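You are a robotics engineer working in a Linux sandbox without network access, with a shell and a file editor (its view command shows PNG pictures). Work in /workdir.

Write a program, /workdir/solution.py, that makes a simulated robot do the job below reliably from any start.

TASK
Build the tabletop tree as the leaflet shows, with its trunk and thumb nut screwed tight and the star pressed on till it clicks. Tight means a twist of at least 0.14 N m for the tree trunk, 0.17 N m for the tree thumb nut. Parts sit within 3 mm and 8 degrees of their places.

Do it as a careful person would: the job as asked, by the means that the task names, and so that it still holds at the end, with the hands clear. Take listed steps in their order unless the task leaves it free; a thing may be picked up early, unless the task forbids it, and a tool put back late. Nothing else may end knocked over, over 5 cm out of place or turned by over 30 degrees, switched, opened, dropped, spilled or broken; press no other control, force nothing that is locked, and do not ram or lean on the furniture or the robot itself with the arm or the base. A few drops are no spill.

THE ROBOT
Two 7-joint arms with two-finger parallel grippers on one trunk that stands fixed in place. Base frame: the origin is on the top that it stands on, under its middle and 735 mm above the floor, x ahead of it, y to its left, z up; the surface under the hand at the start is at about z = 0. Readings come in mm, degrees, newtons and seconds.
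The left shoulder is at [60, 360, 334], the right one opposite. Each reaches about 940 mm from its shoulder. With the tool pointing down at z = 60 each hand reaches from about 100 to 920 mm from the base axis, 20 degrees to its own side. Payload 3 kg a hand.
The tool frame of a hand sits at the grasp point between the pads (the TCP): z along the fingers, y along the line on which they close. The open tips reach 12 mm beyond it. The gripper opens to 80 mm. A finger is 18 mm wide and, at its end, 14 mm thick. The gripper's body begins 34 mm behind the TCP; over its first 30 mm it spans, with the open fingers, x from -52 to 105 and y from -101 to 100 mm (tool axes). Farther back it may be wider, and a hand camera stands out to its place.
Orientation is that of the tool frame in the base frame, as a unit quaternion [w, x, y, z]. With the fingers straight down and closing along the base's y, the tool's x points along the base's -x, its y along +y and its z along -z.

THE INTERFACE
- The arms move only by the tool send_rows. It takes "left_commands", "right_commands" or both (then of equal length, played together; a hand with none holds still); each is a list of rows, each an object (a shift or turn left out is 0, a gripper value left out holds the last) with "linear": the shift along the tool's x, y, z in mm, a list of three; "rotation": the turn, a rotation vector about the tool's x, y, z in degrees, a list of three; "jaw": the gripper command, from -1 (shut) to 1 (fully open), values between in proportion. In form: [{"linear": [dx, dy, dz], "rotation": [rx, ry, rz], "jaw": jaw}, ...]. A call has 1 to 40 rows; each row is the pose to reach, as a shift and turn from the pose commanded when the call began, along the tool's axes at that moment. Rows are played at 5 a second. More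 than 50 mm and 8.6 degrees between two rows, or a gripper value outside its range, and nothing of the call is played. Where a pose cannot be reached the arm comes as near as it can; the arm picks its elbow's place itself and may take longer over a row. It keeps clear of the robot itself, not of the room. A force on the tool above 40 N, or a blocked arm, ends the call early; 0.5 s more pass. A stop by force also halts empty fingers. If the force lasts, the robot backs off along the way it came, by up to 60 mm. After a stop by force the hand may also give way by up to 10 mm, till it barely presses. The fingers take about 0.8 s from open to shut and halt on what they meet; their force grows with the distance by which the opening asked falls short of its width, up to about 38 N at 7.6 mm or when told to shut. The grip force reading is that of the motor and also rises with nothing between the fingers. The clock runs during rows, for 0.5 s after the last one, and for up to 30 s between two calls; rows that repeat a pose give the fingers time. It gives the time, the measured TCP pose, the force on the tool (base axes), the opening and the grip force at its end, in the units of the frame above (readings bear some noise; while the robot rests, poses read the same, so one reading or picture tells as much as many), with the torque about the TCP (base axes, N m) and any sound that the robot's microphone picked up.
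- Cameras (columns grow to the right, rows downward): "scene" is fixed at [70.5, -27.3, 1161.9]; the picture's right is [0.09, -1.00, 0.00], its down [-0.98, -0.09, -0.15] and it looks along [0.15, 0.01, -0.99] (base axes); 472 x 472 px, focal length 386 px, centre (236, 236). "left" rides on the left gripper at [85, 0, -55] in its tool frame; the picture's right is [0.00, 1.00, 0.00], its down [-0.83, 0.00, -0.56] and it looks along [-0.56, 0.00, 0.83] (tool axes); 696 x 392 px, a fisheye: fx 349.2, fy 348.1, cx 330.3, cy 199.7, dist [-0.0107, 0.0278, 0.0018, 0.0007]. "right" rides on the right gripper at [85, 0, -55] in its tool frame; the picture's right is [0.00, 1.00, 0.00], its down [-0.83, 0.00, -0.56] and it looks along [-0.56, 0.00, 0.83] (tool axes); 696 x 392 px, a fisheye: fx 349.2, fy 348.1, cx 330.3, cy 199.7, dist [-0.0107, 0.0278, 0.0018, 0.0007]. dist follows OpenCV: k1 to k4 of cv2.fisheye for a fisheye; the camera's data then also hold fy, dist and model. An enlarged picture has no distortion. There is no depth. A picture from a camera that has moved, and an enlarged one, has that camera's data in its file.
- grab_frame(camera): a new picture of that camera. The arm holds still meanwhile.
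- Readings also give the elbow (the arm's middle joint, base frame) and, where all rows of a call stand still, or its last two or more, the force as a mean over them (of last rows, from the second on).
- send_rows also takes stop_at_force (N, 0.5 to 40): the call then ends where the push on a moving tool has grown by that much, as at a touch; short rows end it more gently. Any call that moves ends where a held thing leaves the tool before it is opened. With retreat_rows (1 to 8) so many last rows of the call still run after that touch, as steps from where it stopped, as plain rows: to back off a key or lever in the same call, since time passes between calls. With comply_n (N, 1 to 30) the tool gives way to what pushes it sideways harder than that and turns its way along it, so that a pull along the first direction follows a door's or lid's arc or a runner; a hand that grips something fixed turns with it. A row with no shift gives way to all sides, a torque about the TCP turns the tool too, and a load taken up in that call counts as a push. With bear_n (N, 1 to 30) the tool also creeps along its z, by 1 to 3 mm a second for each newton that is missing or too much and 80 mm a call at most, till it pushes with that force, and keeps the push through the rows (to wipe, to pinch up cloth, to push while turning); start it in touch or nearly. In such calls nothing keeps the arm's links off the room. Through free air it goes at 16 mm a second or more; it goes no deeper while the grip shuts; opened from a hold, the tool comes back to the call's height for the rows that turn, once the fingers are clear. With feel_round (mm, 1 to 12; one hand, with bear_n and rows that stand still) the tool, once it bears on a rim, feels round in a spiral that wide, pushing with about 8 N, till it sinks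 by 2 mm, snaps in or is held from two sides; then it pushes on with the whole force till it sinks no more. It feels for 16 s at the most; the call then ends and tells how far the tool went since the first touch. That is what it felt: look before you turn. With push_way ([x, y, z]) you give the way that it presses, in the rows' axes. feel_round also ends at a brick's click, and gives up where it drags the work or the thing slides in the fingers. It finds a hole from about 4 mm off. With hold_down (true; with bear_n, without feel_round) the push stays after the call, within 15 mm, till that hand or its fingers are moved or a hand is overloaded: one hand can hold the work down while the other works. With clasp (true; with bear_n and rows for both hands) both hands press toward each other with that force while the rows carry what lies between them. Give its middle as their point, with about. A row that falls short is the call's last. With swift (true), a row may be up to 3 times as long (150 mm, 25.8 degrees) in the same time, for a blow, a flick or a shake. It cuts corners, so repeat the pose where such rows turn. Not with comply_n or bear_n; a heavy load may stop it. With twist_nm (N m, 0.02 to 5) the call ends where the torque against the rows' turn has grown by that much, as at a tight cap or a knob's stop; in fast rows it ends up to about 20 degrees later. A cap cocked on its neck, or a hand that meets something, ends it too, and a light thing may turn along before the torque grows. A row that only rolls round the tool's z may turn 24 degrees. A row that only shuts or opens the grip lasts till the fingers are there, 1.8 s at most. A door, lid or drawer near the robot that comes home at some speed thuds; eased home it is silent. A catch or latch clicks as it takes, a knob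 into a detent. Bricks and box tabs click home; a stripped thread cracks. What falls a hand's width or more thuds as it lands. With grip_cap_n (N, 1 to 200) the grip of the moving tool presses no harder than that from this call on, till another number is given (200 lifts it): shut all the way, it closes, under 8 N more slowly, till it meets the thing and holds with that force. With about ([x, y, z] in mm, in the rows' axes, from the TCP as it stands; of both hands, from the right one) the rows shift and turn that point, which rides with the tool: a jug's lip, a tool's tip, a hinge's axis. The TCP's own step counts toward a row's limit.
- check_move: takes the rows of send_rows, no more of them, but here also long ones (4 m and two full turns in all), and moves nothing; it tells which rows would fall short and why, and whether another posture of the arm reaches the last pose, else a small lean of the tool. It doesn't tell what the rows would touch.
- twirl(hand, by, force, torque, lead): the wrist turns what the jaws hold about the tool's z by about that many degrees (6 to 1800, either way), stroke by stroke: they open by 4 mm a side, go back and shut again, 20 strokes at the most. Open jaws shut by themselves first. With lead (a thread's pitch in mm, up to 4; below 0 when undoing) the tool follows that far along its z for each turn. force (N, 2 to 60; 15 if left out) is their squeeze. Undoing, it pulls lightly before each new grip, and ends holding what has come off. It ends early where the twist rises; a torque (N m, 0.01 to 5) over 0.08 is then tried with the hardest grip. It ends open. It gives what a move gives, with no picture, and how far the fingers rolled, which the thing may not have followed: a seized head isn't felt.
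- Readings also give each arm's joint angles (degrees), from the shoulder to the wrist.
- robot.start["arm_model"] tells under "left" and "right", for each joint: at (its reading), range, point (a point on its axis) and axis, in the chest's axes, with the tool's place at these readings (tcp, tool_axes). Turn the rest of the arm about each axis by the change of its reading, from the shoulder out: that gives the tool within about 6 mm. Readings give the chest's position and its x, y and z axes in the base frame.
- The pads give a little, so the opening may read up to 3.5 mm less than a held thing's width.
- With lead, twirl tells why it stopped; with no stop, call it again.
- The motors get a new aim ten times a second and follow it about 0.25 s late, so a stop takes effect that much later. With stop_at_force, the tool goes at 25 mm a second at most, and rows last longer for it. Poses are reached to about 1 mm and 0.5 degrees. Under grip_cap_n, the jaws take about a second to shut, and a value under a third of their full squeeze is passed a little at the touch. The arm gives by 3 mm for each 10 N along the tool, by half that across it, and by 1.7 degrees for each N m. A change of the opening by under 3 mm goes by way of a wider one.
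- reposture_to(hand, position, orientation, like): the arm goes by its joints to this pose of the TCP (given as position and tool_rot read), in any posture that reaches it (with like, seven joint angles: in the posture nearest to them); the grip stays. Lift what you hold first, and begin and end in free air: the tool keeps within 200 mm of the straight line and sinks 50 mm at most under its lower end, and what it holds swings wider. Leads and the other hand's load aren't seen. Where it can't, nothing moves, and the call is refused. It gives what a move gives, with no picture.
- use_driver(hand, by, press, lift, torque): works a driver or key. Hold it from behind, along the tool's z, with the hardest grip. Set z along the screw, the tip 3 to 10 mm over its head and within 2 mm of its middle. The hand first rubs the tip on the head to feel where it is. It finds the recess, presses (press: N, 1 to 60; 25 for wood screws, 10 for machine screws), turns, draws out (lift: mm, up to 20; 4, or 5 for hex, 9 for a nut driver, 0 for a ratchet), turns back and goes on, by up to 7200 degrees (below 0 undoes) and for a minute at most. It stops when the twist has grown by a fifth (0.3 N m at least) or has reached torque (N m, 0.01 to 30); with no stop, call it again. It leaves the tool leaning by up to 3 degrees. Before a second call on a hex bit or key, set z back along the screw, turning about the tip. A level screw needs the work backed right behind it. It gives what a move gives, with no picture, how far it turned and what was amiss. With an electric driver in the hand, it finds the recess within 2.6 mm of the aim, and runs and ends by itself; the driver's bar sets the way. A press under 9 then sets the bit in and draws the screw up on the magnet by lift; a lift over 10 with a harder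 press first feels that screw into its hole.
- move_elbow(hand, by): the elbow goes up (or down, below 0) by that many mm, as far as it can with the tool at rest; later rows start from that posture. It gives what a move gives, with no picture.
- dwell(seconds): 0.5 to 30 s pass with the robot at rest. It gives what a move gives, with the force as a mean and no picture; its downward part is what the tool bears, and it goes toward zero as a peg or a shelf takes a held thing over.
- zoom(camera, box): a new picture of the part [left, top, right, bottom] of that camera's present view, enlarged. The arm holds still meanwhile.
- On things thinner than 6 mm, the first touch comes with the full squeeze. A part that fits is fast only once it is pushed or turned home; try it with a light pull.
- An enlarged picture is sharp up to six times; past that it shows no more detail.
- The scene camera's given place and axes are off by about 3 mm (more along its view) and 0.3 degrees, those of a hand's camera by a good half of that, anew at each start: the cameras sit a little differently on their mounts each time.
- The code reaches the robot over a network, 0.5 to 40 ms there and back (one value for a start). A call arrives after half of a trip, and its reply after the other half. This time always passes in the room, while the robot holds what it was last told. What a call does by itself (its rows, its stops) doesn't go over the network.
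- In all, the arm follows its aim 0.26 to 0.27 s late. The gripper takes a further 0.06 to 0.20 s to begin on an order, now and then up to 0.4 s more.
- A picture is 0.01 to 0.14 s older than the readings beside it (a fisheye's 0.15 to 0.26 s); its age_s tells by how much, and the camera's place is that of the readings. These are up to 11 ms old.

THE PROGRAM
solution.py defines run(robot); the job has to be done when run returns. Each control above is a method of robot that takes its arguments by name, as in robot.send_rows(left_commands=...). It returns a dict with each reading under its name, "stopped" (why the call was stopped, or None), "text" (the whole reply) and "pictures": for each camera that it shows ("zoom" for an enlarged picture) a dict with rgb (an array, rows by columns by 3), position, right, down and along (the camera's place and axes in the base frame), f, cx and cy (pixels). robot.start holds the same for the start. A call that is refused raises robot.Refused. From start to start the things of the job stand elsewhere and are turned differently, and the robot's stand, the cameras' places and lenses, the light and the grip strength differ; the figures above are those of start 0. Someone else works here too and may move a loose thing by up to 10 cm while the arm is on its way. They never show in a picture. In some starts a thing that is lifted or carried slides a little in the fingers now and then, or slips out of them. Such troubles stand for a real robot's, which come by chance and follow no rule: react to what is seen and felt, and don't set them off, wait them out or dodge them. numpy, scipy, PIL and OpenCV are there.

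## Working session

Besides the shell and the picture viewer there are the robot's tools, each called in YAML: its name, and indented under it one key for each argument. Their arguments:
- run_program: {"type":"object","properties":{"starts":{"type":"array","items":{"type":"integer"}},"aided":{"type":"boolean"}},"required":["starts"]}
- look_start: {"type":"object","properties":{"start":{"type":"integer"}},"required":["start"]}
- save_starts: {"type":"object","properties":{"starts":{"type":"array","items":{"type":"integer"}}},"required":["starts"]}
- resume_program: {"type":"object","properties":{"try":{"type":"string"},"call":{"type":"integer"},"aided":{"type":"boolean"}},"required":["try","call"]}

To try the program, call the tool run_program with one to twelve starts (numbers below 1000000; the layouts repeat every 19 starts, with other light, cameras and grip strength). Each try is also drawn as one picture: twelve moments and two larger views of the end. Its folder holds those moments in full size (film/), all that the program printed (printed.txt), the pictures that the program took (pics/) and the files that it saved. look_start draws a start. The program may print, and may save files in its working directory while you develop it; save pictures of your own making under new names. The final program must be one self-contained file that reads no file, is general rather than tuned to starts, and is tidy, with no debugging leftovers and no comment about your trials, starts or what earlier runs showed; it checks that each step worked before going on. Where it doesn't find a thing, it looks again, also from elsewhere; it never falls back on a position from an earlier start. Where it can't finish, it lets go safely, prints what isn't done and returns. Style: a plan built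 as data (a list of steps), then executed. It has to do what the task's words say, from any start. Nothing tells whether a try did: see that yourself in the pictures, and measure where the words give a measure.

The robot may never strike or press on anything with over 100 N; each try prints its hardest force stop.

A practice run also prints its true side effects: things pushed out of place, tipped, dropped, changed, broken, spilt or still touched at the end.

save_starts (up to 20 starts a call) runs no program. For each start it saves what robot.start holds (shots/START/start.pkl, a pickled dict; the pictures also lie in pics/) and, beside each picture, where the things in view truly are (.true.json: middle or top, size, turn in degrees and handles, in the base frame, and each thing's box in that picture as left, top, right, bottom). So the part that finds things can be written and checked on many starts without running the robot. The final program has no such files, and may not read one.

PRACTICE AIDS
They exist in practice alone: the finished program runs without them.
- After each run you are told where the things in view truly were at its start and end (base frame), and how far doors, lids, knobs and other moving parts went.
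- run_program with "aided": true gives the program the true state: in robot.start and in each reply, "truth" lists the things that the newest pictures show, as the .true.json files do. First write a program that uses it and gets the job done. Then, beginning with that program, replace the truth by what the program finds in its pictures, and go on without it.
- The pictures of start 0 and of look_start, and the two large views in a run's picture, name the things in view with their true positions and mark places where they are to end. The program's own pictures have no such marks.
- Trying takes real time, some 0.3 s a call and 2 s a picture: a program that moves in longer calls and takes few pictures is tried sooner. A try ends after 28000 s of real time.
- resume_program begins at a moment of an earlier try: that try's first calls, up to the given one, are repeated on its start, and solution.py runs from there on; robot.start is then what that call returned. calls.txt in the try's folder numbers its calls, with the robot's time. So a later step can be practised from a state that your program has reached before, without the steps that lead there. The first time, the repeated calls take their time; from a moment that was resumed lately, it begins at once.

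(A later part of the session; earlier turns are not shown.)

```bash
cd /workdir; cat src/a_*.py src/b_*.py; cat devlog.py
```

```text
"""Builds the tabletop tree with two arms, from the pictures of the hand cameras.

Lengths are in mm, angles in degrees, poses are 4 x 4 matrices in the base frame.
"""
import collections
import contextlib
import functools
import itertools
import re
from dataclasses import dataclass, field, replace

import cv2
import numpy as np
from scipy.spatial import ConvexHull
from scipy.spatial.transform import Rotation

# ---------------------------------------------------------------- poses


def make_pose(axes, place):
    pose = np.eye(4)
    pose[:3, :3], pose[:3, 3] = axes, place
    return pose


def shift(x=0.0, y=0.0, z=0.0):
    return make_pose(np.eye(3), (x, y, z))


def twist(step):
    """The pose of a shift and a rotation vector, given as six numbers."""
    return make_pose(cv2.Rodrigues(np.radians(np.array(step[3:], float)))[0], step[:3])


def untwist(pose):
    return np.r_[pose[:3, 3], Rotation.from_matrix(pose[:3, :3]).as_rotvec(degrees=True)]


def turn(x=0.0, y=0.0, z=0.0):
    return twist([0, 0, 0, x, y, z])


def inv(pose):
    return make_pose(pose[:3, :3].T, -pose[:3, :3].T @ pose[:3, 3])


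def apply(pose, points):
    return np.asarray(points, float) @ pose[:3, :3].T + pose[:3, 3]


def origin(pose):
    return pose[:3, 3].copy()


def heading(pose):
    return np.degrees(np.arctan2(pose[1, 0], pose[0, 0]))


def lean(pose):
    return np.degrees(np.arccos(np.clip(pose[2, 2], -1, 1)))


def wrap(angle, period=360):
    return (angle + period / 2) % period - period / 2


def first(item):
    return item[0]


def norm(vectors):
    return np.sqrt(np.einsum("...i,...i", vectors, vectors))


def unit(vectors):
    return vectors / (norm(vectors)[..., None] + 1e-12)


def pointing(yaw, pitch):
    """Fingers down, the camera behind them as seen along yaw. Pitch raises the camera."""
    return turn(z=yaw) @ turn(y=180 + pitch)


# ---------------------------------------------------------------- shapes


def line(start, end, spacing):
    """Samples of a straight edge, each a point and a direction."""
    start, end = np.array(start, float), np.array(end, float)
    count = max(1, round(norm(end - start) / spacing))
    points = start + np.outer((np.arange(count) + 0.5) / count, end - start)
    return np.stack([points, np.tile(unit(end - start), (count, 1))], 1)


def ring(radius, z, count=48):
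    """Samples of a round edge about the z axis."""
    angle = np.arange(count) * 2 * np.pi / count
    cos, sin = np.cos(angle), np.sin(angle)
    return np.stack([np.c_[radius * cos, radius * sin, 0 * cos + z], np.c_[-sin, cos, 0 * cos]], 1)


def drum(radius, low, high):
    return np.vstack([ring(radius, z, 16)[:, 0] for z in (low, high)])


def box(xs, ys, zs):
    return np.stack(np.meshgrid(xs, ys, zs), -1).reshape(-1, 3).astype(float)


def slab(profile, half):
    """The corners of a profile in x and z that is drawn out along y."""
    return np.array([(x, y, z) for x, z in profile for y in (-half, half)], float)


def slab_edges(profile, half, spacing):
    edges = []
    for (x0, z0), (x1, z1) in zip(profile, profile[1:] + profile[:1]):
        edges += [line((x0, y, z0), (x1, y, z1), spacing) for y in (-half, half)]
        edges.append(line((x0, -half, z0), (x0, half, z0), spacing))
    return edges


def surface(corners, spacing):
    """Points spread over a convex solid."""
    points = []
    for a, b, c in corners[ConvexHull(corners).simplices]:
        count = int(max(norm(b - a), norm(c - a), norm(c - b)) / spacing * 2) + 1
        u, v = np.array(np.triu_indices(count + 1)) / count
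        points.append(a + np.outer(u, b - a) + np.outer(1 - v, c - a))
    points = np.vstack([corners, *points])
    return points[np.unique(np.round(points / spacing), axis=0, return_index=True)[1]]


class Shape:
    """Convex solids, the edges that show in a picture, and barrels whose sides show too.

    A dark shape is known to be darker than what lies around it.
    """

    def __init__(self, solids, edges=(), barrels=(), dark=False, spacing=4.0):
        self.planes = [np.unique(ConvexHull(s).equations.round(5), axis=0) for s in solids]
        self.edges = np.vstack([np.zeros((0, 2, 3)), *edges])
        points = np.vstack([*solids, self.edges[:, 0]])
        self.corners = points[ConvexHull(points).vertices]
        self.skin = np.vstack([surface(s, spacing) for s in solids])
        self.middle = (self.corners.min(0) + self.corners.max(0)) / 2
        self.radius = norm(self.corners - self.middle).max()
        self.barrels, self.dark = barrels, dark

    def outline(self, eye):
        """The edge samples that are seen from eye."""
        edges = [self.edges]
        for ends, count in self.barrels:
            if norm(eye[:2]) > 2 * ends[0][0]:
                for side in (-1, 1):
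                    angle = np.arctan2(eye[1], eye[0]) + side * np.arccos(ends[0][0] / norm(eye[:2]))
                    start, end = [(r * np.cos(angle), r * np.sin(angle), z) for r, z in ends[::side]]
                    edges.append(line(start, end, (ends[1][1] - ends[0][1]) / count))
        edges = np.vstack(edges)
        return edges[~self.hides(edges[:, 0], eye, -0.3)]

    def distance(self, points):
        """A lower bound of the distance from the shape to the nearest of some points, 30 mm at most."""
        points = points[((points > self.corners.min(0) - 30) & (points < self.corners.max(0) + 30)).all(1)]
        return min((planes[:, :3] @ points.T + planes[:, 3:]).max(0).min(initial=30) for planes in self.planes)

    def hides(self, points, eye, margin):
        """Which points lie behind the shape, grown by margin, as seen from eye."""
        hidden = np.zeros(len(points), bool)
        if (norm(np.cross(unit(points - eye), self.middle - eye)) > self.radius + 5).all():
            return hidden
        for planes in self.planes:
            near = points @ planes[:, :3].T + planes[:, 3] - margin
            far = planes[:, :3] @ eye + planes[:, 3] - margin
            share = near / (near - far + 1e-12)
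            enter = np.where(near > 0, np.where(far > 0, 2, share), 0).max(1)
            leave = np.where((near <= 0) & (far > 0), share, 1).min(1)
            hidden |= enter < leave
        return hidden


def turned_shape(low, high, *rings):
    """A round part whose side runs from low to high, with further rings; each is a radius and a height."""
    edges = [ring(radius, z) for radius, z in (low, high, *rings)]
    return Shape([np.vstack([ring(*end, 16)[:, 0] for end in (low, high)])], edges, [((low, high), 8)])


def bough_shape(length, notch_up):
    slope = [(length / 2, 0), (length / 2, 3.7), (length / 2 - 26, 26)]
    if notch_up:
        half, web = slope + [(9.4, 26), (7.4, 24), (7.4, 13)], (0, 13)
    else:
        half, web = [(7.4, 13), (7.4, 2), (9.4, 0)] + slope, (13, 26)
    profile = half + [(-x, z) for x, z in reversed(half)]
    wings = [slab([(side * x, z) for x, z in half + [(7.4, 2 * web[0])]], 7) for side in (-1, 1)]
    edges = slab_edges(profile, 7, 3) + [ring(3.5, z, 24) for z in web]
    return Shape(wings + [box((-12, 12), (-7, 7), web)], edges)


def star_shape():
    angles, radii = np.radians(np.arange(10) * 36), np.tile([29.6, 13.3], 5)
    profile = list(zip(radii * np.sin(angles), 26 + radii * np.cos(angles)))
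    rays = [slab([(0, 26), profile[i - 1], profile[i], profile[i + 1]], 5.9) for i in range(0, 10, 2)]
    return Shape(rays + [drum(5.5, 0, 16)], slab_edges(profile, 5.9, 2) + [ring(5.5, 0, 16)])


def rod_shape(low, top, count, *solids):
    """A 6 mm rod with a chamfered tip."""
    edges = [ring(1.9, top, 24), ring(2.9, top - 1.5, 32)]
    return [drum(2.9, low, top - 1.5), *solids], edges, [(((2.9, low), (2.9, top - 1.5)), count)]


def trunk_shape():
    solids, edges, barrels = rod_shape(FOOT_TOP, TRUNK_TOP, 70, drum(13.9, 0, FOOT_TOP))
    edges += [ring(13.9, 0), ring(13.9, FOOT_TOP)]
    return Shape(solids, edges, barrels + [(((13.9, 0), (13.9, FOOT_TOP)), 12)], spacing=3)


BASE_TOP, STUD_TOP, FOOT_TOP, TRUNK_TOP = 26, 10, 26, 197
BASE = Shape([drum(75, 0, BASE_TOP)], [ring(75, BASE_TOP, 120), ring(75, 0, 120)], dark=True, spacing=6)
STUD = Shape(*rod_shape(0, STUD_TOP, 16))
ROD_TIP = Shape(*rod_shape(TRUNK_TOP - 60, TRUNK_TOP, 45))
TRUNK, STAR = trunk_shape(), star_shape()
COLLAR = turned_shape((27, 0), (25, 20), (15.2, 0), (15.2, 20))
BEAD = turned_shape((12, 0.8), (12, 13.2), (4.3, 0), (4.3, 14), (3.5, 0.8), (3.5, 13.2))
NUT = turned_shape((12.2, 0.6), (12.2, 9.4), (11.85, 0), (11.85, 10), (4.05, 0), (4.05, 10))
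LEAFLET = Shape([slab([(0, 0), (193, 265), (205, 0)], 210)],
                [line((0, -210, 0), (0, 210, 0), 5)] + [line((0, y, 0), (193, y, 265), 5) for y in (-210, 210)],
                spacing=10)

PAD_EDGES = np.array([
    [(8.9, 1.5, 8.8), (8.9, 8.5, 8.85)], [(8.9, 9.25, 8), (8.9, 9.35, -5.4)],
    [(-8.6, 1, -6.1), (-8.6, 7, -6.25)], [(8.9, 14.05, 7.6), (8.9, 14.1, -2.9)],
    [(8.15, 8.2, -6.2), (-7.85, 8.2, -6.2)], [(-8.6, 8.25, -7.7), (-8.6, 12.05, -15.2)]])
PAD = 2.5  # the middle of a pad along the tool's z
HAND = Shape([
    np.vstack([box((-19, 19), (-102, 102), [-34]), box((-32, 32), (-102, 102), [-100])]),
    box((-52.5, -20), (-17, 17), (-44.5, -90)),
    slab([(25, -89), (68, -72), (68, -92), (25, -110)], 10),
    slab([(68, -72), (78, -59), (88, -52.5), (97, -49), (104.5, -60), (95, -92), (68, -92)], 16),
    drum(46, -100, -160), box((-22, 22), (-100, 100), (-125, -160))], spacing=6)
FINGER_SOLIDS = [box((-9, 9), (0, 14.5), (-7, 12)),
                 np.vstack([box((-9, 9), (7.5, 16), [-7]), box((-10.5, 10.5), (14, 27), (-24, -36))])]
FINGER = Shape(FINGER_SOLIDS, spacing=3)
COLUMN, MAST = Shape([drum(95, 0, 410)], spacing=8), Shape([drum(35, 0, 900)], spacing=8)


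def both_fingers(items, gap):
    return [(item + (0, gap / 2, 0)) * (1, side, 1) for item in items for side in (-1, 1)]


@functools.lru_cache(None)
def fingers(gap):
    return Shape(both_fingers(FINGER_SOLIDS, gap), spacing=30)


OPEN_PADS = Shape([drum(1, 0, 1)], [line(*edge, 0.5) for edge in both_fingers(PAD_EDGES, 80)])


"""dev instrumentation: logs calls, truth errors, saves states for resume, replay records"""
import numpy as np, pickle, time, os, json, traceback, functools, sys
np.set_printoptions(precision=1,suppress=True,linewidth=200)
class Abort(BaseException): pass
class Proxy:
    def __init__(s,robot,log):
        s.r=robot; s.start=robot.start; s.Refused=robot.Refused; s.n=0; s.log=log; s.truth=robot.start.get('truth') or []; s.t=robot.start.get('t'); s.hook=None
        s.rec=open('rec.pkl','wb'); pickle.dump(robot.start,s.rec)
    def __getattr__(s,name):
        def f(**k):
            if os.path.exists('/workdir/tmp/abort') or os.path.exists('/workdir/tmp/abort%d'%os.getpid()): raise Abort()
            if s.hook: s.hook(name,k)
            s.n+=1
            try: r=getattr(s.r,name)(**k)
            except s.Refused as e:
                s.log('  #%d %s REFUSED %s'%(s.n,name,e)); pickle.dump((name,k,str(e)),s.rec); raise
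            pickle.dump((name,k,{a:b for a,b in r.items() if a!='pictures'}),s.rec); s.rec.flush()
            if name=='zoom': s.truth=r.get('truth') or []
            s.t=r.get('t',s.t)
            h=k.get('hand') or ('left' if 'left_commands' in k else 'right' if 'right_commands' in k else None)
            ex=' | '.join(l for l in r['text'].split('\n') if not l.startswith(('left_','right_','chest','t:','left ','right ')) or 'out of reach' in l)
            o=' '.join('%s=%s'%(a[:5],b) for a,b in k.items() if not a.endswith('commands') and a not in('hand','push_way','position','orientation','like','hold_down'))
            if name in('dwell',): s.log('  #%d dwell'%s.n); return r
            ex=ex.replace('the force on the tool changed by as much as was asked','FORCE').replace("; the commanded pose now lies on the row's line, as far along as the tool got",'').replace('stopped in row','ST')
            if h and h+'_position' in r:
                s.log('  #%d %s %s n%d %s p%s F%s Tz%.2f gap%.1f q%s %s'%(s.n,name[:5],h[0],len(k.get(h+'_commands',())),o or '',r[h+'_position'],r[h+'_wrist_force'],r[h+'_ft_torque'][2],r[h+'_finger_gap'],np.round(r[h+'_joint angles'][3:]).astype(int).tolist(),ex[:260]))
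            else: s.log('  #%d %s %s %s'%(s.n,name,o,ex[:200] if name!='zoom' else ''))
            return r
        return f
def snapshot(job):
    return dict(parts=[(p.pose,p.placed) for p in job.parts],base=job.base.pose,fix=[(a.camera.fix,a.camera.wood) for a in job.arms],floor=job.floor and vars(job.floor),leaf=job.fixtures[3].pose if len(job.fixtures)>3 else None)
def restore(G,job,S):
    for p,(pose,pl) in zip(job.parts,S['parts']): p.pose,p.placed=pose,pl
    job.base.pose=S['base']
    for a,(f,w) in zip(job.arms,S['fix']): a.camera.fix,a.camera.wood=f,w
    job.floor=G['Floor'].__new__(G['Floor']); vars(job.floor).update(S['floor']); job.fixtures.append(G['Thing'](G['LEAFLET'],S['leaf']))
def instrument(G,P,log,cfg={}):
    Job,World,Arm=G['Job'],G['World'],G['Arm']; origin,heading,lean,inv,untwist=(G[k] for k in('origin','heading','lean','inv','untwist'))
    def terr(name,mid,pose):
        T=[t for t in P.truth if t['name'].endswith(name)]
        if not T: return 'no truth'
        t=min(T,key=lambda t:np.linalg.norm(mid-t['centre']))
        return 'err %s yaw %.1f tilt %.1f/%s'%(mid-t['centre'],G['wrap'](heading(pose)-t['yaw'],180),lean(pose),t['tilt'])+(' tyaw %s'%t['yaw'] if name=='base' else '')
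    def show(t): return '%s None'%t.name if t.pose is None else '%s %s y%.1f %s'%(t.name,t.middle,heading(t.pose),terr(t.name,t.middle,t.pose))
    def way(w): return None if w is None else '%s c%.1f hold%s w%.0f at%s short%.0f'%(w.arm.side,w.cost,untwist(w.hold.tool@inv(G['pointing'](0,0))),w.hold.width,origin(w.pose),w.short)
    def wrapm(C,name,after=None,before=None):
        if not hasattr(C,name): return
        f=getattr(C,name)
        @functools.wraps(f)
        def g(s,*a,**k):
            c=time.process_time()
            if before: before(s,*a,**k)
            try: r=f(s,*a,**k)
            except G['Trouble'] as e:
                log('%s TROUBLE %s'%(name,e)); raise
            if after: log('%s [cpu %.1f] %s'%(name,time.process_time()-c,after(s,r,*a,**k)))
            return r
        setattr(C,name,g)
    like=G['likeness']; last=[]
    def likeness(*a): r=like(*a); last.append(round(float(r),2)); return r
    G['likeness']=likeness
    agr=G['agreement']; lasta=[]
    def agreement(*a): r=agr(*a); lasta.append(round(float(r),2)); return r
    G['agreement']=agreement
    wrapm(Arm,'calibrate',lambda s,r:'%s %s %s %s'%(s.side,r,untwist(s.camera.fix),lasta[-1]))
    wrapm(World,'look_for',lambda s,r,*a:' | '.join('%s %s'%(t.name,'None' if t.pose is None else np.round(t.middle)) for t in [s.base]+s.parts if not getattr(t,'placed',0)))
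    wrapm(World,'sight',lambda s,r,arm,part,*a:show(part)+' like %s'%last[-3:])
    wrapm(World,'sight_tip',lambda s,r,*a:show(s.base)+' agr %s'%lasta[-2:]+' trunk '+terr('trunk',s.base.middle+[0,0,111.5],s.base.pose))
    prev=[None]
    def held(s,r,arm):
        t=arm.riders(arm.pose)[1]; return 'change %s %s agr %s'%(untwist(inv(prev[0])@arm.hold.tool),terr(arm.part.name,t.middle,t.pose),lasta[-2:])
    wrapm(World,'sight_held',held,lambda s,arm:prev.__setitem__(0,arm.hold.tool))
    wrapm(World,'watch',lambda s,r,arm:'%d skew %s agr %s'%(len(r),None if s.other(arm).skew is None else origin(s.other(arm).skew),lasta[-1:]))
    wrapm(Job,'sunk',lambda s,r,*a:str(r))
    wrapm(Job,'clear_around',lambda s,r,*a:'')
    wrapm(World,'find_tree',lambda s,r,*a:show(s.base))
    wrapm(World,'find_on_rod',lambda s,r,part,*a:'%s %s miss %s like %s'%(r,show(part),untwist(inv(s.seat(part))@part.pose) if part.pose is not None else None,last[-2:]))
    wrapm(Job,'improve',lambda s,r,part:'%s: take %s / put %s'%(part.name,way(r[0]),way(r[1])))
    wrapm(Job,'take',lambda s,r,part,*a,**k:part.name)
    wrapm(Job,'enter',lambda s,r,arm:'%s peck %s'%(way(r),origin(r.pose)-origin(s.seat(arm.part))))
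    wrapm(Job,'pressing',lambda s,r,*a:way(r))
    wrapm(Job,'regrip',lambda s,r,*a:way(r))
    wrapm(Job,'lower',lambda s,r,arm,tool,*a:'%s left %.1f'%(r,arm.pose[2,3]-tool[2,3]))
    wrapm(Job,'twist',lambda s,r,*a:'%.3f'%r)
    wrapm(Job,'hand_over',lambda s,r,*a:'',lambda s,*a:log('HANDOVER'))
    def step(s,action,part,*a):
        i=s.parts.index(part); log('STEP %d %s (after call %d)'%(i,part.name,P.n)); pickle.dump(snapshot(s),open('state%d.pkl'%i,'wb'))
        if i==cfg.get('stop'): raise Abort()
    wrapm(Job,'carry_out',lambda s,r,*a:str(r),step)
def main(G,robot,cfg):
    os.makedirs('/workdir/tmp/live',exist_ok=True)
    f=open('log.txt','w'); live=open('/workdir/tmp/live/%d_%d.txt'%(time.time()%100000,os.getpid()),'w'); t0=time.time(); P=None
    def log(m):
        for o in (f,live): o.write('%4.0f %5.0f %s\n'%(time.time()-t0,P.t if P else 0,m)); o.flush()
    P=Proxy(robot,log); instrument(G,P,log,cfg)
    G['print']=lambda *a:(log('PRINT '+' '.join(map(str,a))),print(*a))
    try:
        if cfg.get('script'):
            D=dict(G); D.update(P=P,log=log,cfg=cfg,restore=restore,G=G); exec(cfg['script'],D)
        elif cfg.get('state'):
            plan=G['make_plan'](); job=G['Job'](P,[s[1] for s in plan])
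            restore(G,job,pickle.load(open(cfg['state'],'rb')))
            for st in plan:
                if not st[1].placed and not job.carry_out(*st): break
            job.withdraw()
        else: G['_run'](P)
    except Abort: log('ABORT')
    except Exception: log(traceback.format_exc()); print(traceback.format_exc()[-600:])
    import resource; log('END cpu %.0f rss %.0f'%(time.process_time(),resource.getrusage(0).ru_maxrss/1000))
```

```bash
cd /workdir; cat src/e_*.py; cat tmp/mock.py
```

```text
# ---------------------------------------------------------------- the parts and how they can be held

UPRIGHT, ON_SIDE, UPSIDE_DOWN = np.eye(4), turn(x=90), turn(x=180)
HALF_TURNS, ALL_TURNS = [UPRIGHT, turn(z=180)], [turn(z=yaw) for yaw in range(0, 360, 15)]


@dataclass(eq=False)
class Hold:
    """The tool's pose in a part's frame, the width between the pads, and how much it is disliked."""
    tool: np.ndarray
    width: float
    cost: float = 0.0
    spare: float = 14.0
    grudges: dict = field(default_factory=collections.Counter)  # by arm, for the times that it has failed

    @property
    def opening(self):
        return min(80, self.width + self.spare)

    def clears(self, other):
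        """Whether two hands can come to these holds, and leave them, without touching."""
        points = np.vstack([HAND.skin, *both_fingers([FINGER.skin], self.opening)])
        places = [inv(other.tool @ shift(z=-a)) @ self.tool @ shift(z=-b) for a, b in ((0, 0), (0, 25), (25, 0), (50, 0))]
        return all(shape.distance(apply(place, points)) > berth
                   for place in places for shape, berth in ((fingers(round(other.opening)), 5), (HAND, 12)))


@dataclass(eq=False)
class Part(Thing):
    twins: list = None  # the turns that leave it looking the same
    holds: list = None
    seat: np.ndarray = None  # its pose on the finished tree
    mouth: float = 0.0  # the height in it at which its hole begins
    fall: float = 0.0  # how far it may be left to slide down the rod
    screwed: bool = False
    lopsided: bool = False  # held off its hole, so that it can pivot in the fingers
    offered: bool = False  # has been brought to the rod
    placed: bool = False

    def __post_init__(self):
        self.holds = [hold for hold in self.holds if HAND.distance(apply(inv(hold.tool), self.shape.skin)) > 3]

    @property
    def rim(self):
        """How far above its seat it is when its hole meets the tip."""
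        return BASE_TOP + (STUD_TOP if self.shape is TRUNK else TRUNK_TOP) - self.seat[2, 3] - self.mouth


def holds(pinches, pitches, liked=0, roll=0):
    """Holds with the pads' middle at (x, y, z, width, cost), closing along y or along y rolled about x."""
    return [Hold(shift(x, y, z) @ turn(x=roll) @ pointing(0, pitch) @ shift(z=-PAD), width,
                 cost + abs(wrap(pitch - liked)) / 25)
            for x, y, z, width, cost in pinches for pitch in pitches]


def crosswise(grips):
    return [replace(hold, tool=turn(z=90) @ hold.tool) for hold in grips]


def round_part(name, colour, shape, level, fall=0):
    """A ring that goes on the rod. If it has far to go, the hand leans to let the rod pass."""
    width, _, height = np.ptp(shape.corners, axis=0)
    liked, grips = 36 if fall else 0, []
    for pitch in (0, 12, 24, 36, 48, -15, -30, -42):
        lowest = 1.6 + (12 - PAD) * np.cos(np.radians(pitch)) + 9 * abs(np.sin(np.radians(pitch)))
        grips += holds([(max(0, pitch) / 15, 0, max(lowest, 0.6 * height), width, 1.5 * (abs(pitch) > 40))], [pitch], liked)
    grips += holds([(-4, 0, 0.6 * height, width, 0), (0, 0, height / 2, width, 1)], (-50, -60, -90), liked)
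    ways = [UPRIGHT, shift(z=height) @ UPSIDE_DOWN]
    rests = resting(shape, UPRIGHT, ON_SIDE)
    if shape is COLLAR:
        grips += crosswise(holds([(0, 0, 6, width, 3)], (150, 180, 210), 180))
        ways, rests = [UPRIGHT], rests + resting(shape, UPSIDE_DOWN)
    return Part(shape, None, name, colour, rests, [way @ spin for way in ways for spin in ALL_TURNS], grips,
                shift(z=level), fall=fall, screwed=not fall)


def bough(size, colour, length, level):
    shape = bough_shape(length, colour == "dark")
    offsets = [x for x in (21, 27, 33, 39, 45, 52, 59) if x <= length / 2 - 15]
    grips = holds([(-x, 0, 14.5, 14, x / 30) for x in offsets], (0, -10, -20, -30), -10)
    grips += holds([(side * x, 0, 14.5, 14, 1 + x / 30) for x in offsets[:4] for side in (-1, 1)], (15, 30), 15)
    grips += holds([(x, 0, 11.5, 14, 4) for x in (-26, 26)], (150, 180, 210), 180)
    ends = [side * x for side in (-1, 1) for x in {13, min(40, length / 2 - 29.5)}]
    for roll in (90, -90):
        grips += holds([(x, 4.5 * np.sign(-roll), 13, 26, 4) for x in ends], (-20, 0, 15, 30), 0, roll)
    return Part(shape, None, f"{size} {colour} bough", colour, resting(shape, UPRIGHT, ON_SIDE, UPSIDE_DOWN), HALF_TURNS,
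                grips, shift(z=level) @ turn(z=90 * (colour == "dark")), mouth=13 * (colour == "pale"), lopsided=True)


def trunk():
    grips = holds([(0, 0, TRUNK_TOP - 16.5, 6, 0)], [0]) + holds([(x, 0, z, 6, 2) for x in (0, -3) for z in (85, 105)], [-60])
    return Part(TRUNK, None, "trunk", "wood", resting(TRUNK, UPRIGHT, turn(x=-93.5)), ALL_TURNS, grips,
                shift(z=BASE_TOP), screwed=True)


def star():
    grips = holds([(0, 0, 31, 12, 0)], (0, 15, 30, -15, -30)) + holds([(0, 0, 31, 12, 2)], (60, -60))
    grips += crosswise(holds([(x, 0, 35, 57, 4) for x in (-6, 6)], (-60, -90, -120, 60, 90, 120)))
    return Part(STAR, None, "star", "gold", [shift(z=8)] + resting(STAR, ON_SIDE), HALF_TURNS, grips,
                shift(z=BASE_TOP + TRUNK_TOP - 10) @ turn(z=90))


# ---------------------------------------------------------------- reach and clearance

ROW_SHIFT, ROW_TURN = 45, 8


class Trouble(Exception):
    """Something went wrong that another attempt may mend."""


class Misjudged(Trouble):
    """A close look has shown that a plan does not fit. A new plan needs no new look."""


class Reach:
    """Where an arm's elbow and wrist go, with the elbow up, and how near its joints come to their stops."""

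    def __init__(self, model, chest):
        points, tcp = np.add(model["point"], chest), np.add(model["tcp"], chest)
        self.joints = list(zip(points, np.array(model["axis"]), model["at"]))
        self.tool, self.shoulder = make_pose(np.transpose(model["tool_axes"]), tcp), points[1]
        self.upper, self.fore = norm(points[3] - points[1]), norm(points[4] - points[3])
        self.back = (tcp - points[5]) @ model["tool_axes"][2]
        self.aside = norm(np.cross(tcp - points[5], model["tool_axes"][2]))
        self.kink = np.arccos(abs(unit(points[4] - points[3]) @ model["axis"][4]))
        self.side = np.sign(self.shoulder[1])
        self.rolls = np.sort(np.array(model["range"][6]) * self.side)

    def solve(self, poses):
        """For many poses: the strain (inf out of reach), the wrist's roll, and points along the arm."""
        ahead = poses[:, :3, 2]
        wrist = flange = poses[:, :3, 3] - self.back * ahead
        for _ in range(8):
            span, way = norm(wrist - self.shoulder), unit(wrist - self.shoulder)
            hinge = unit(np.cross((0, 0, 1), way))
            bend = np.arccos(np.clip((span ** 2 + self.fore ** 2 - self.upper ** 2) / (2 * span * self.fore), -1, 1))
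            link, fore = (way * np.cos(a)[:, None] + np.cross(hinge, way) * np.sin(a)[:, None]
                          for a in (bend, bend + self.kink))
            out = unit(np.cross(ahead, np.cross(fore, ahead) + 0.5 * hinge))
            wrist = flange - self.aside * out
        axis = np.cross(out, ahead)
        flex = np.degrees(np.arctan2((fore * out).sum(1), (fore * ahead).sum(1)))
        roll = np.degrees(np.arctan2(-(poses[:, :3, 1] * out).sum(1), -(poses[:, :3, 0] * out).sum(1)))
        roll = self.rolls.mean() + wrap(roll - self.rolls.mean())
        palm = np.array([flange + 140 * ahead + side * poses[:, :3, 1] for side in (-102, 102)])
        column = self.shoulder[:2] * (1, -1)
        room = np.array([(span - 218) / 77, (self.upper + self.fore - 12 - span) / 50,
                         (flex + 12) / 30, (165 - flex) / 20, (axis * hinge).sum(1) / 0.5,
                         (roll - self.rolls[0] - 14) / 20, (self.rolls[1] - 14 - roll) / 20,
                         (norm(flange[:, :2] - column) - 200) / 30, (norm(palm[..., :2] - column).min(0) - 170) / 20])
        sound = (room > 0).all(0)
        elbow = wrist - self.fore * link
        balls = [flange + 30 * ahead, flange - 30 * ahead, wrist + 30 * axis, wrist - 30 * axis]
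        balls += [wrist + (elbow - wrist) * share for share in np.linspace(0, 1, 6)]
        strain = (2 * (1 - room).clip(0) ** 2).sum(0) + (250 - span).clip(0) / 6 + abs(roll - self.rolls.mean()) / 600
        return np.where(sound, strain, np.inf), roll, np.stack(balls, 1)

    def forward(self, angles):
        """The tool's pose at these joint angles, and a point and the axis of each joint."""
        pose, points, axes = np.eye(4), [], []
        for (point, axis, rest), angle in zip(self.joints, angles):
            points.append(apply(pose, point))
            axes.append(pose[:3, :3] @ axis)
            pose = pose @ shift(*point) @ turn(*axis * (angle - rest)) @ shift(*-point)
        return pose @ self.tool, np.array(points), np.array(axes)

    def usual(self, pose):
        """Rough joint angles for a pose. The elbow is up, and tucked in where it would stand out behind the shoulder."""
        _, rolls, balls = self.solve(pose[None])
        x, y, _ = balls[0, 4] - self.shoulder
        inward = -self.side * np.degrees(np.arctan2(y, x))
        tuck = max(inward, 0) * np.clip((400 - np.hypot(x, y)) / 200, 0, 0.7)
        return np.array([inward - tuck, 0, tuck, 120, 0, 60, rolls[0] * self.side])

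    def posture(self, pose, near=None):
        """Joint angles for a pose: near the given ones if there are such, else the usual ones."""
        angles = self.usual(pose) if near is None else np.array(near)
        for _ in range(40):
            tool, points, axes = self.forward(angles)
            miss = np.r_[(origin(pose) - origin(tool)) / 4, untwist(pose @ inv(tool))[3:]]
            if norm(miss) < 0.1:
                return angles
            slopes = np.hstack([np.cross(np.radians(axes), origin(tool) - points) / 4, axes])
            slopes[2] = 0
            step = slopes @ np.linalg.solve(slopes.T @ slopes + 1e-3 * np.eye(6), miss)
            angles += step / max(1, abs(step).max() / 15)
        if near is None:
            raise Trouble("the place is out of reach")
        return self.posture(pose)

    def handy(self, pose):
        """The pose, moved sideways to where the hand can rise freely: neither near the robot nor far out."""
        if pose[2, 3] > 380:
            return pose
        pose = shift(max(0, 200 - pose[0, 3])) @ pose
        for back, berth in ((0, 250), (self.back, 335)):
            point = apply(pose, (0, 0, -back))[:2]
            home, away = self.shoulder[:2] - point, point - abs(self.shoulder[:2]) * (1, np.sign(point[1]))
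            way = unit(unit(away) + 0.8 * unit(home))
            pose = shift(*way * (np.sqrt((away @ way) ** 2 + max(0, berth ** 2 - away @ away)) - away @ way)) @ pose
        return shift(*unit(home) * max(0, norm(home) - 690)) @ pose


def rows_between(start, goal, step=ROW_SHIFT):
    change = untwist(inv(start) @ goal)
    return max(norm(change[:3]) / step, norm(change[3:]) / ROW_TURN)


class Space:
    """What an arm that comes from above has to keep clear of, as maps of heights for several berths."""
    BERTHS, COSTS, ARM = (3, 6, 11, 18), (2.5, 1.2, 0.5), 60

    def __init__(self, things, floor):
        def finer(heights):
            return np.kron(heights, np.ones((2, 2))).astype(np.float32)

        def walls(berth):
            return finer(np.where((floor.points(0)[..., :2] + berth > floor.high + (60, 0)).any(-1), 900, -99))

        def topped(tops, things):
            for thing in things:
                points = apply(thing.pose, np.vstack([thing.shape.skin, thing.shape.edges[:, 0]]))
                np.maximum.at(tops.reshape(-1), self.cells(*points.T[:2]), points[:, 2])
            return cv2.morphologyEx(tops, cv2.MORPH_CLOSE, np.ones((5, 5)))

        def roof(tops, berth, least):
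            size = 2 * round(berth / 2) + 1
            grown = cv2.dilate(tops, cv2.getStructuringElement(cv2.MORPH_ELLIPSE, (size, size)))
            return np.maximum(grown + 0.7 * berth, ground + least)

        ground = finer(floor.heights)
        robot = [thing for thing in things if thing.shape in (COLUMN, MAST)]
        low = topped(np.where(ground == CLUTTER_TOP, ground, -99), [thing for thing in things if thing not in robot])
        high = topped(np.maximum(low, walls(0)), robot)
        self.hand = [roof(high, berth, 4) for berth in self.BERTHS]
        self.tips = [roof(high, berth - 1.4, 1) for berth in self.BERTHS]
        self.arm = [np.maximum(roof(high, self.ARM, self.ARM), walls(110))]
        self.hand_air = [np.maximum(roof(low, 18, 4) + 10, CLUTTER_TOP)]
        self.arm_air = [roof(low, self.ARM, self.ARM)]

    @staticmethod
    def cells(x, y):
        rows, columns = 2 * np.array(Floor.CELLS)
        x, y = (((v - corner) / 2 + 1).astype(np.int32) for v, corner in zip((x, y), Floor.CORNER.tolist()))
        return x.clip(0, rows - 1) * columns + y.clip(0, columns - 1)

    def under(self, roofs, x, y, z):
        """For each roof, how far each row of points has to be raised to clear it."""
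        cells = self.cells(x, y)
        return np.array([(roof.take(cells) - z).max(-1) for roof in roofs])

    def lifts(self, roofs, poses, shape):
        poses = poses.astype(np.float32)
        return self.under(roofs, *(poses[:, :3, :3] @ shape.skin.T.astype(np.float32) + poses[:, :3, 3:]).swapaxes(0, 1))

    def hand_lifts(self, tools, openings):
        apart = np.tile(np.eye(4), (len(tools), 1, 1))
        apart[:, 1, 3] = np.asarray(openings) / 2
        return np.max([self.lifts(self.hand, tools, HAND)] +
                      [self.lifts(self.tips, tools @ side @ apart, FINGER) for side in HALF_TURNS], 0)

    def headroom(self, arm, tools):
        """How far each tool pose has to be raised for the arm to move sideways freely."""
        riders = [(HAND, UPRIGHT), *((FINGER, side @ shift(y=y)) for side in HALF_TURNS for y in (5, 20, 40))]
        riders += [(thing.shape, thing.pose) for thing in arm.riders(UPRIGHT)[1:]]
        lifts = [self.lifts(self.hand_air, tools @ pose, shape) for shape, pose in riders]
        return np.max(lifts + [self.under(self.arm_air, *arm.reach.solve(tools)[2].transpose(2, 0, 1))], 0)[0].clip(0)

    def rate(self, reach, tools, openings, slack=0.0, rises=(0, 80, 200)):
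        """The cost of coming down to each tool pose, and how far above it, up to slack, the hand has to stop."""
        costs, shorts = np.where(tools[:, 2, 2] < -0.45, 0.0, np.inf), np.zeros(len(tools))
        solved = [reach.solve(shift(z=rise) @ tools) for rise in rises]
        costs += np.max([strain for strain, _, _ in solved], 0)
        fine = np.isfinite(costs)
        lifts = self.hand_lifts(tools[fine], np.broadcast_to(openings, len(tools))[fine])
        short = np.maximum(lifts[0], self.under(self.arm, *solved[0][2][fine].transpose(2, 0, 1))[0]).clip(0)
        costs[fine] += np.where(short > slack, np.inf, np.minimum(short, 2) + short / 25 + self.COSTS @ (lifts[1:] > short))
        shorts[fine] = short
        return costs, shorts


@dataclass
class Way:
    """An arm and its hold on a part, the part's pose among its twins, and how far above that the hand stops."""
    cost: float
    arm: object
    hold: Hold
    pose: np.ndarray = None
    short: float = 0.0
    before: object = None

    @property
    def tool(self):
        return shift(z=self.short) @ self.pose @ self.hold.tool


def ways(before, space, pose, twins, slack=2.5):
    """Goes on from earlier ways, each with its arm and hold, to a pose of the part. The cheapest comes first."""
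    poses, found = pose @ np.array(twins), []
    for arm in dict.fromkeys(way.arm for way in before):
        own = [way for way in before if way.arm is arm]
        tools = (poses @ np.array([way.hold.tool for way in own])[:, None]).reshape(-1, 4, 4)
        openings = np.repeat([way.hold.opening for way in own], len(poses))
        costs, shorts = (v.reshape(len(own), -1) for v in space.rate(arm.reach, tools, openings, slack))
        found += [Way(way.cost + costs[i, best], arm, way.hold, poses[best], shorts[i, best], way)
                  for i, (way, best) in enumerate(zip(own, costs.argmin(1)))]
    return cheapest_first(found)


def cheapest_first(found):
    return sorted((way for way in found if np.isfinite(way.cost)), key=lambda way: way.cost)


def swung_ways(before, space, part):
    """Ways to take a part with the fingers at an angle to it, so that it swings into line as they shut."""
    found = []
    for way, skew in itertools.product(before, (0, 20, 40, 60)):
        grip, poses = shift(*origin(way.hold.tool @ shift(z=PAD))), []
        height = apply(part.pose, part.shape.corners)[:, 2].max() - (part.pose @ grip)[2, 3]
        for twin, side in itertools.product(part.twins, {-skew, skew}):
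            pads = shift(*origin(part.pose @ twin @ grip))
            swing = pads @ np.array([turn(z=yaw) for yaw in np.linspace(0, side, 5)]) @ inv(pads) @ part.pose @ twin
            if space.lifts(space.hand[:1], swing[1:], part.shape).max() < 12:
                poses += [swing[-1] @ grip @ turn(x=roll) @ inv(grip) for roll in (0, -18, 18)]
        if poses:
            slant = np.radians(skew)
            hold = replace(way.hold, spare=way.hold.width * (1 / np.cos(slant) - 1) + 18 * np.tan(slant) + 16)
            found += ways([Way(way.cost + 1 + skew / 20, way.arm, hold)], space, UPRIGHT, poses, np.clip(height - 1, 2, 10.5))
    return found


def meeting(takes, seatings):
    """The best way for the other hand to take a part over in the air, each hand coming from its own side."""
    poses = np.array([make_pose(axes, (400, 0, 420)) for axes in Rotation.create_group("I").as_matrix()])
    poses = np.vstack([poses @ twist([0, 0, 0, *off]) for off in grid(16, 16, 16, step=16)])

    def strains(way):
        tools = poses @ way.hold.tool
        across, down = -way.arm.reach.side * tools[:, 1, 2], -tools[:, 2, 2]
        return np.where((across > 0.5) & (down > 0.15), way.cost + way.arm.reach.solve(tools)[0] - down, np.inf)

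    pairs = itertools.product(*([(way, strains(way)) for way in group] for group in (takes, seatings)))
    found = [Way((a + b).min(), taker.arm, taker.hold, poses[(a + b).argmin()], before=giver)
             for (giver, a), (taker, b) in pairs if giver.arm is not taker.arm]
    return next((way for way in cheapest_first(found) if way.hold.clears(way.before.hold)), None)


def least(found):
    return found[0].cost if found else np.inf


"""dry run with a kinematic robot and no vision: catches python errors, limits, wall and self contact"""
exec(open('/workdir/tw.py').read())
def follow(R,q,pose,n=3):
    for _ in range(n):
        T,p,a=R.forward(q); J=np.hstack([np.cross(np.radians(a),origin(T)-p)/4,a]).T
        e=np.r_[(origin(pose)-origin(T))/4,untwist(pose@inv(T))[3:]]
        if norm(e)<0.05: break
        d=J.T@np.linalg.solve(J@J.T+1e-3*np.eye(6),e); q=q+d/max(1,abs(d).max()/15)
    return q
RANGE=np.array(st['arm_model']['left']['range'])
def who():
    f=sys._getframe(); N=[]
    while f: N.append(f.f_code.co_name); f=f.f_back
    return '<'.join(n for n in N if n not in('who','note','check','send_rows','call','play','move','<module>','reposture_to','carry_out','__enter__','__exit__'))
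class Mock:
    class Refused(Exception): pass
    def __init__(s):
        s.start=st; s.r={k:v for k,v in st.items() if k!='pictures'}; s.P={}; s.t=0; s.calls=0; s.J=None; s.q={h:np.array(st[h+'_joint angles']) for h in('left','right')}; s.worst={}; s.body={}; s.swings=0
    def note(s,key,v,extra=''):
        if v<s.worst.get(key,(1e9,))[0]: s.worst[key]=(round(float(v)),who()+' '+s.part+extra)
    def check(s,h,q):
        a=s.J.arms[h=='right']; T,p,ax=a.reach.forward(q); s.q[h]=q
        m=np.minimum(q-RANGE[:,0],RANGE[:,1]-q); s.note('limit',m.min(),' j%d'%(m.argmin()+1))
        s.note('q6',abs(q[5]))
        if h=='left': s.note('wall',s.wall-max(p[3,1]+55*abs(ax[3,1])+62,p[4,1]+60))
        s.body[h]=np.vstack([np.linspace(p[0],p[3],5),np.linspace(p[3],p[4],6),np.linspace(p[6]-107*T[:3,2],origin(T)-34*T[:3,2],5)])
        if len(s.body)==2 and 'hand_over' not in who(): s.note('arms',norm(s.body['left'][:,None]-s.body['right']).min())
        return T
    def out(s,h,P,stopped=None):
        s.calls+=1; s.t+=0.6; s.P[h]=P; r=dict(s.r); r[h+'_position']=origin(P).tolist(); r[h+'_tool_rot']=np.roll(Rotation.from_matrix(P[:3,:3]).as_quat(),1).tolist()
        r[h+'_joint angles']=s.q[h].tolist(); r[h+'_wrist_force']=[0,0,8*('press_star' in who())]; r[h+'_ft_torque']=[0,0,0.3]
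        r[h+'_elbow']=s.J.arms[h=='right'].reach.forward(s.q[h])[1][3].tolist(); r['stopped']=stopped; r['text']='heard: snap'; s.r=r; return r
    def pose(s,h): return s.P.get(h,s.J.arms[h=='right'].pose)
    def send_rows(s,**k):
        h='left' if 'left_commands' in k else 'right'; R=k[h+'_commands']; P0=s.pose(h); assert 0<len(R)<=40; prev=P0; s.t+=0.2*len(R); a=s.J.arms[h=='right']
        for P in [P0@twist(r['linear']+r['rotation']) for r in R]:
            d=untwist(inv(prev)@P); assert norm(d[:3])<50 and norm(d[3:])<8.6,d; prev=P
            T=s.check(h,follow(a.reach,s.q[h],P)); s.note('-miss',-norm(origin(T)-origin(P)))
        if 'jaw' in R[-1]:
            g=(R[-1]['jaw']+1)*40; f=sys._getframe(3); s.r[h+'_finger_gap']=f.f_locals['width'] if f.f_code.co_name=='grip' else g
        stop='torque' if 'twist_nm' in k or (k.get('stop_at_force') and s.r[h+'_finger_gap']==0) else None
        return s.out(h,prev,stop)
    def reposture_to(s,hand,position,orientation,like):
        s.t+=3; s.swings+=1; a=s.J.arms[hand=='right']; T=np.array([s.check(hand,q) for q in np.linspace(s.q[hand],like,12)]); p=T[:,:3,3]
        s.note('-sink',p[:,2].min()-min(p[0,2],p[-1,2])); s.note('-bow',-norm(np.cross(p-p[0],unit(p[-1]-p[0]))).max())
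        sp=s.J.space(); s.note('-air',-sp.headroom(a,T).max()); s.note('-hit',-sp.hand_lifts(T,[s.r[hand+'_finger_gap']]*12)[2].max().clip(0))
        return s.out(hand,make_pose(Rotation.from_quat(np.roll(orientation,-1)).as_matrix(),position))
    def twirl(s,hand,by,**k): s.r[hand+'_finger_gap']+=8; s.t+=by/16; return s.out(hand,s.pose(hand))
    def dwell(s,seconds): s.t+=0.5; return dict(s.r,stopped=None)
Arm.look=lambda *a:fake(*a) if os.environ.get('WATCH') else None
World.sight=lambda s,arm,part,tool:s.stereo(arm,part,tool,12)
World.sight_tip=lambda s,arm,tool:s.stereo(arm,Thing(ROD_TIP if s.on_rod(s.parts[0]) else STUD,s.seat(s.parts[0])),tool,14,s.parts[0])
_sh=World.sight_held
def fake(arm,*a):
    return View(dict(rgb=np.zeros((696,696,3),np.uint8)+90,f=600,cx=348,cy=348),arm.camera,arm.pose,arm.riders(arm.pose))
def sh(s,arm):
    if not arm.part.lopsided or not os.environ.get('WATCH'): return
    w=s.other(arm); tip=Thing(ROD_TIP,s.seat(s.parts[0])); grip,held=arm.riders(arm.pose)
    eye=Eye(w.camera,w.pose,[grip,Thing(HAND,arm.pose)]+w.riders(w.pose))
    balls=arm.reach.solve(arm.pose[None])[2][0]; e=origin(eye.pose)
    gap=lambda p:norm(np.cross(balls-e,unit(p-e))).min()
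    print('    %s %s pitch %.0f tip %.2f (%.0f) held %.2f (%.0f) dist %.0f side %.0f'%(who()[:12],arm.part.name,untwist(arm.hold.tool@inv(pointing(0,0)))[4],eye.share(tip.shape,tip.pose,[held]),gap(origin(tip.pose)+(0,0,190)),eye.share(held.shape,held.pose),gap(held.middle),norm(e-held.middle),np.degrees(np.arcsin(abs(unit(e-held.middle)@held.pose[:3,0])))))
    if os.environ['WATCH']=='2': w.skew=np.eye(4); _sh(s,arm)
World.sight_held=sh
BAD=set(map(int,os.environ.get('BAD','').split()))
def fr(s,part,*a):
    i=s.parts.index(part); part.pose=s.seat(part)
    if i in s.bad: s.bad.remove(i); part.pose=up(max(3,part.rim-27)*(i%2),part.pose@turn(z=20))
    return True
World.find_on_rod=fr
def lf(s,*a):
    print('   look_for')
    for p,pose in zip(s.parts,s.first):
        if p.pose is None and p not in [a.part for a in s.arms]: p.pose=pose
World.look_for=lf
Arm.zoom=lambda *a:None
for nm in ('clear_around','relocate','hand_over'):
    def w(f,nm):
        def g(s,part,*a):
            if (not a or a[0]) and nm!='relocate': print('   ',nm,part.name,part.middle.round(),a and origin(a[0].pose).round())
            return f(s,part,*a)
        return g
    setattr(Job,nm,w(getattr(Job,nm),nm))
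if os.environ.get('NOCHOOSE'): Job.choose=lambda *a:None
if __name__=='__main__':
  for n in sys.argv[1:]:
    W=world(int(n)); plan=make_plan(); M=Mock(); J=M.J=Job(M,[p[1] for p in plan]); J.floor,J.fixtures,J.base=W.floor,W.fixtures,W.base; M.wall=J.base.pose[1,3]+695; J.bad=set(BAD)
    for a,b in zip(J.parts,W.parts): a.pose=b.pose
    if n=='17': p=J.parts[11]; p.pose=shift(139,63,0)@turn(z=-78)@p.rests[1]
    J.first=[p.pose for p in J.parts]
    t0=time.time(); print('layout',n); M.part='survey'
    for sv in SURVEYS: J.survey(sv)
    for step in plan:
        M.part=step[1].name
        if not J.carry_out(*step): print('FAILED',step[1].name); step[1].placed=True; step[1].pose=J.seat(step[1])
    J.withdraw(); print('  sim %.0f'%M.t,'calls',M.calls,'swings',M.swings,'cpu %.0f'%(time.time()-t0))
    LIM={'q6':4,'limit':8,'wall':15,'arms':175,'-miss':-2,'-sink':-35,'-bow':-170,'-air':-15,'-hit':-1}
    print('  ',{k:v[0] for k,v in M.worst.items()})
    for k,v in M.worst.items():
        if v[0]<LIM[k]: print('    ',k,v,flush=True)
```

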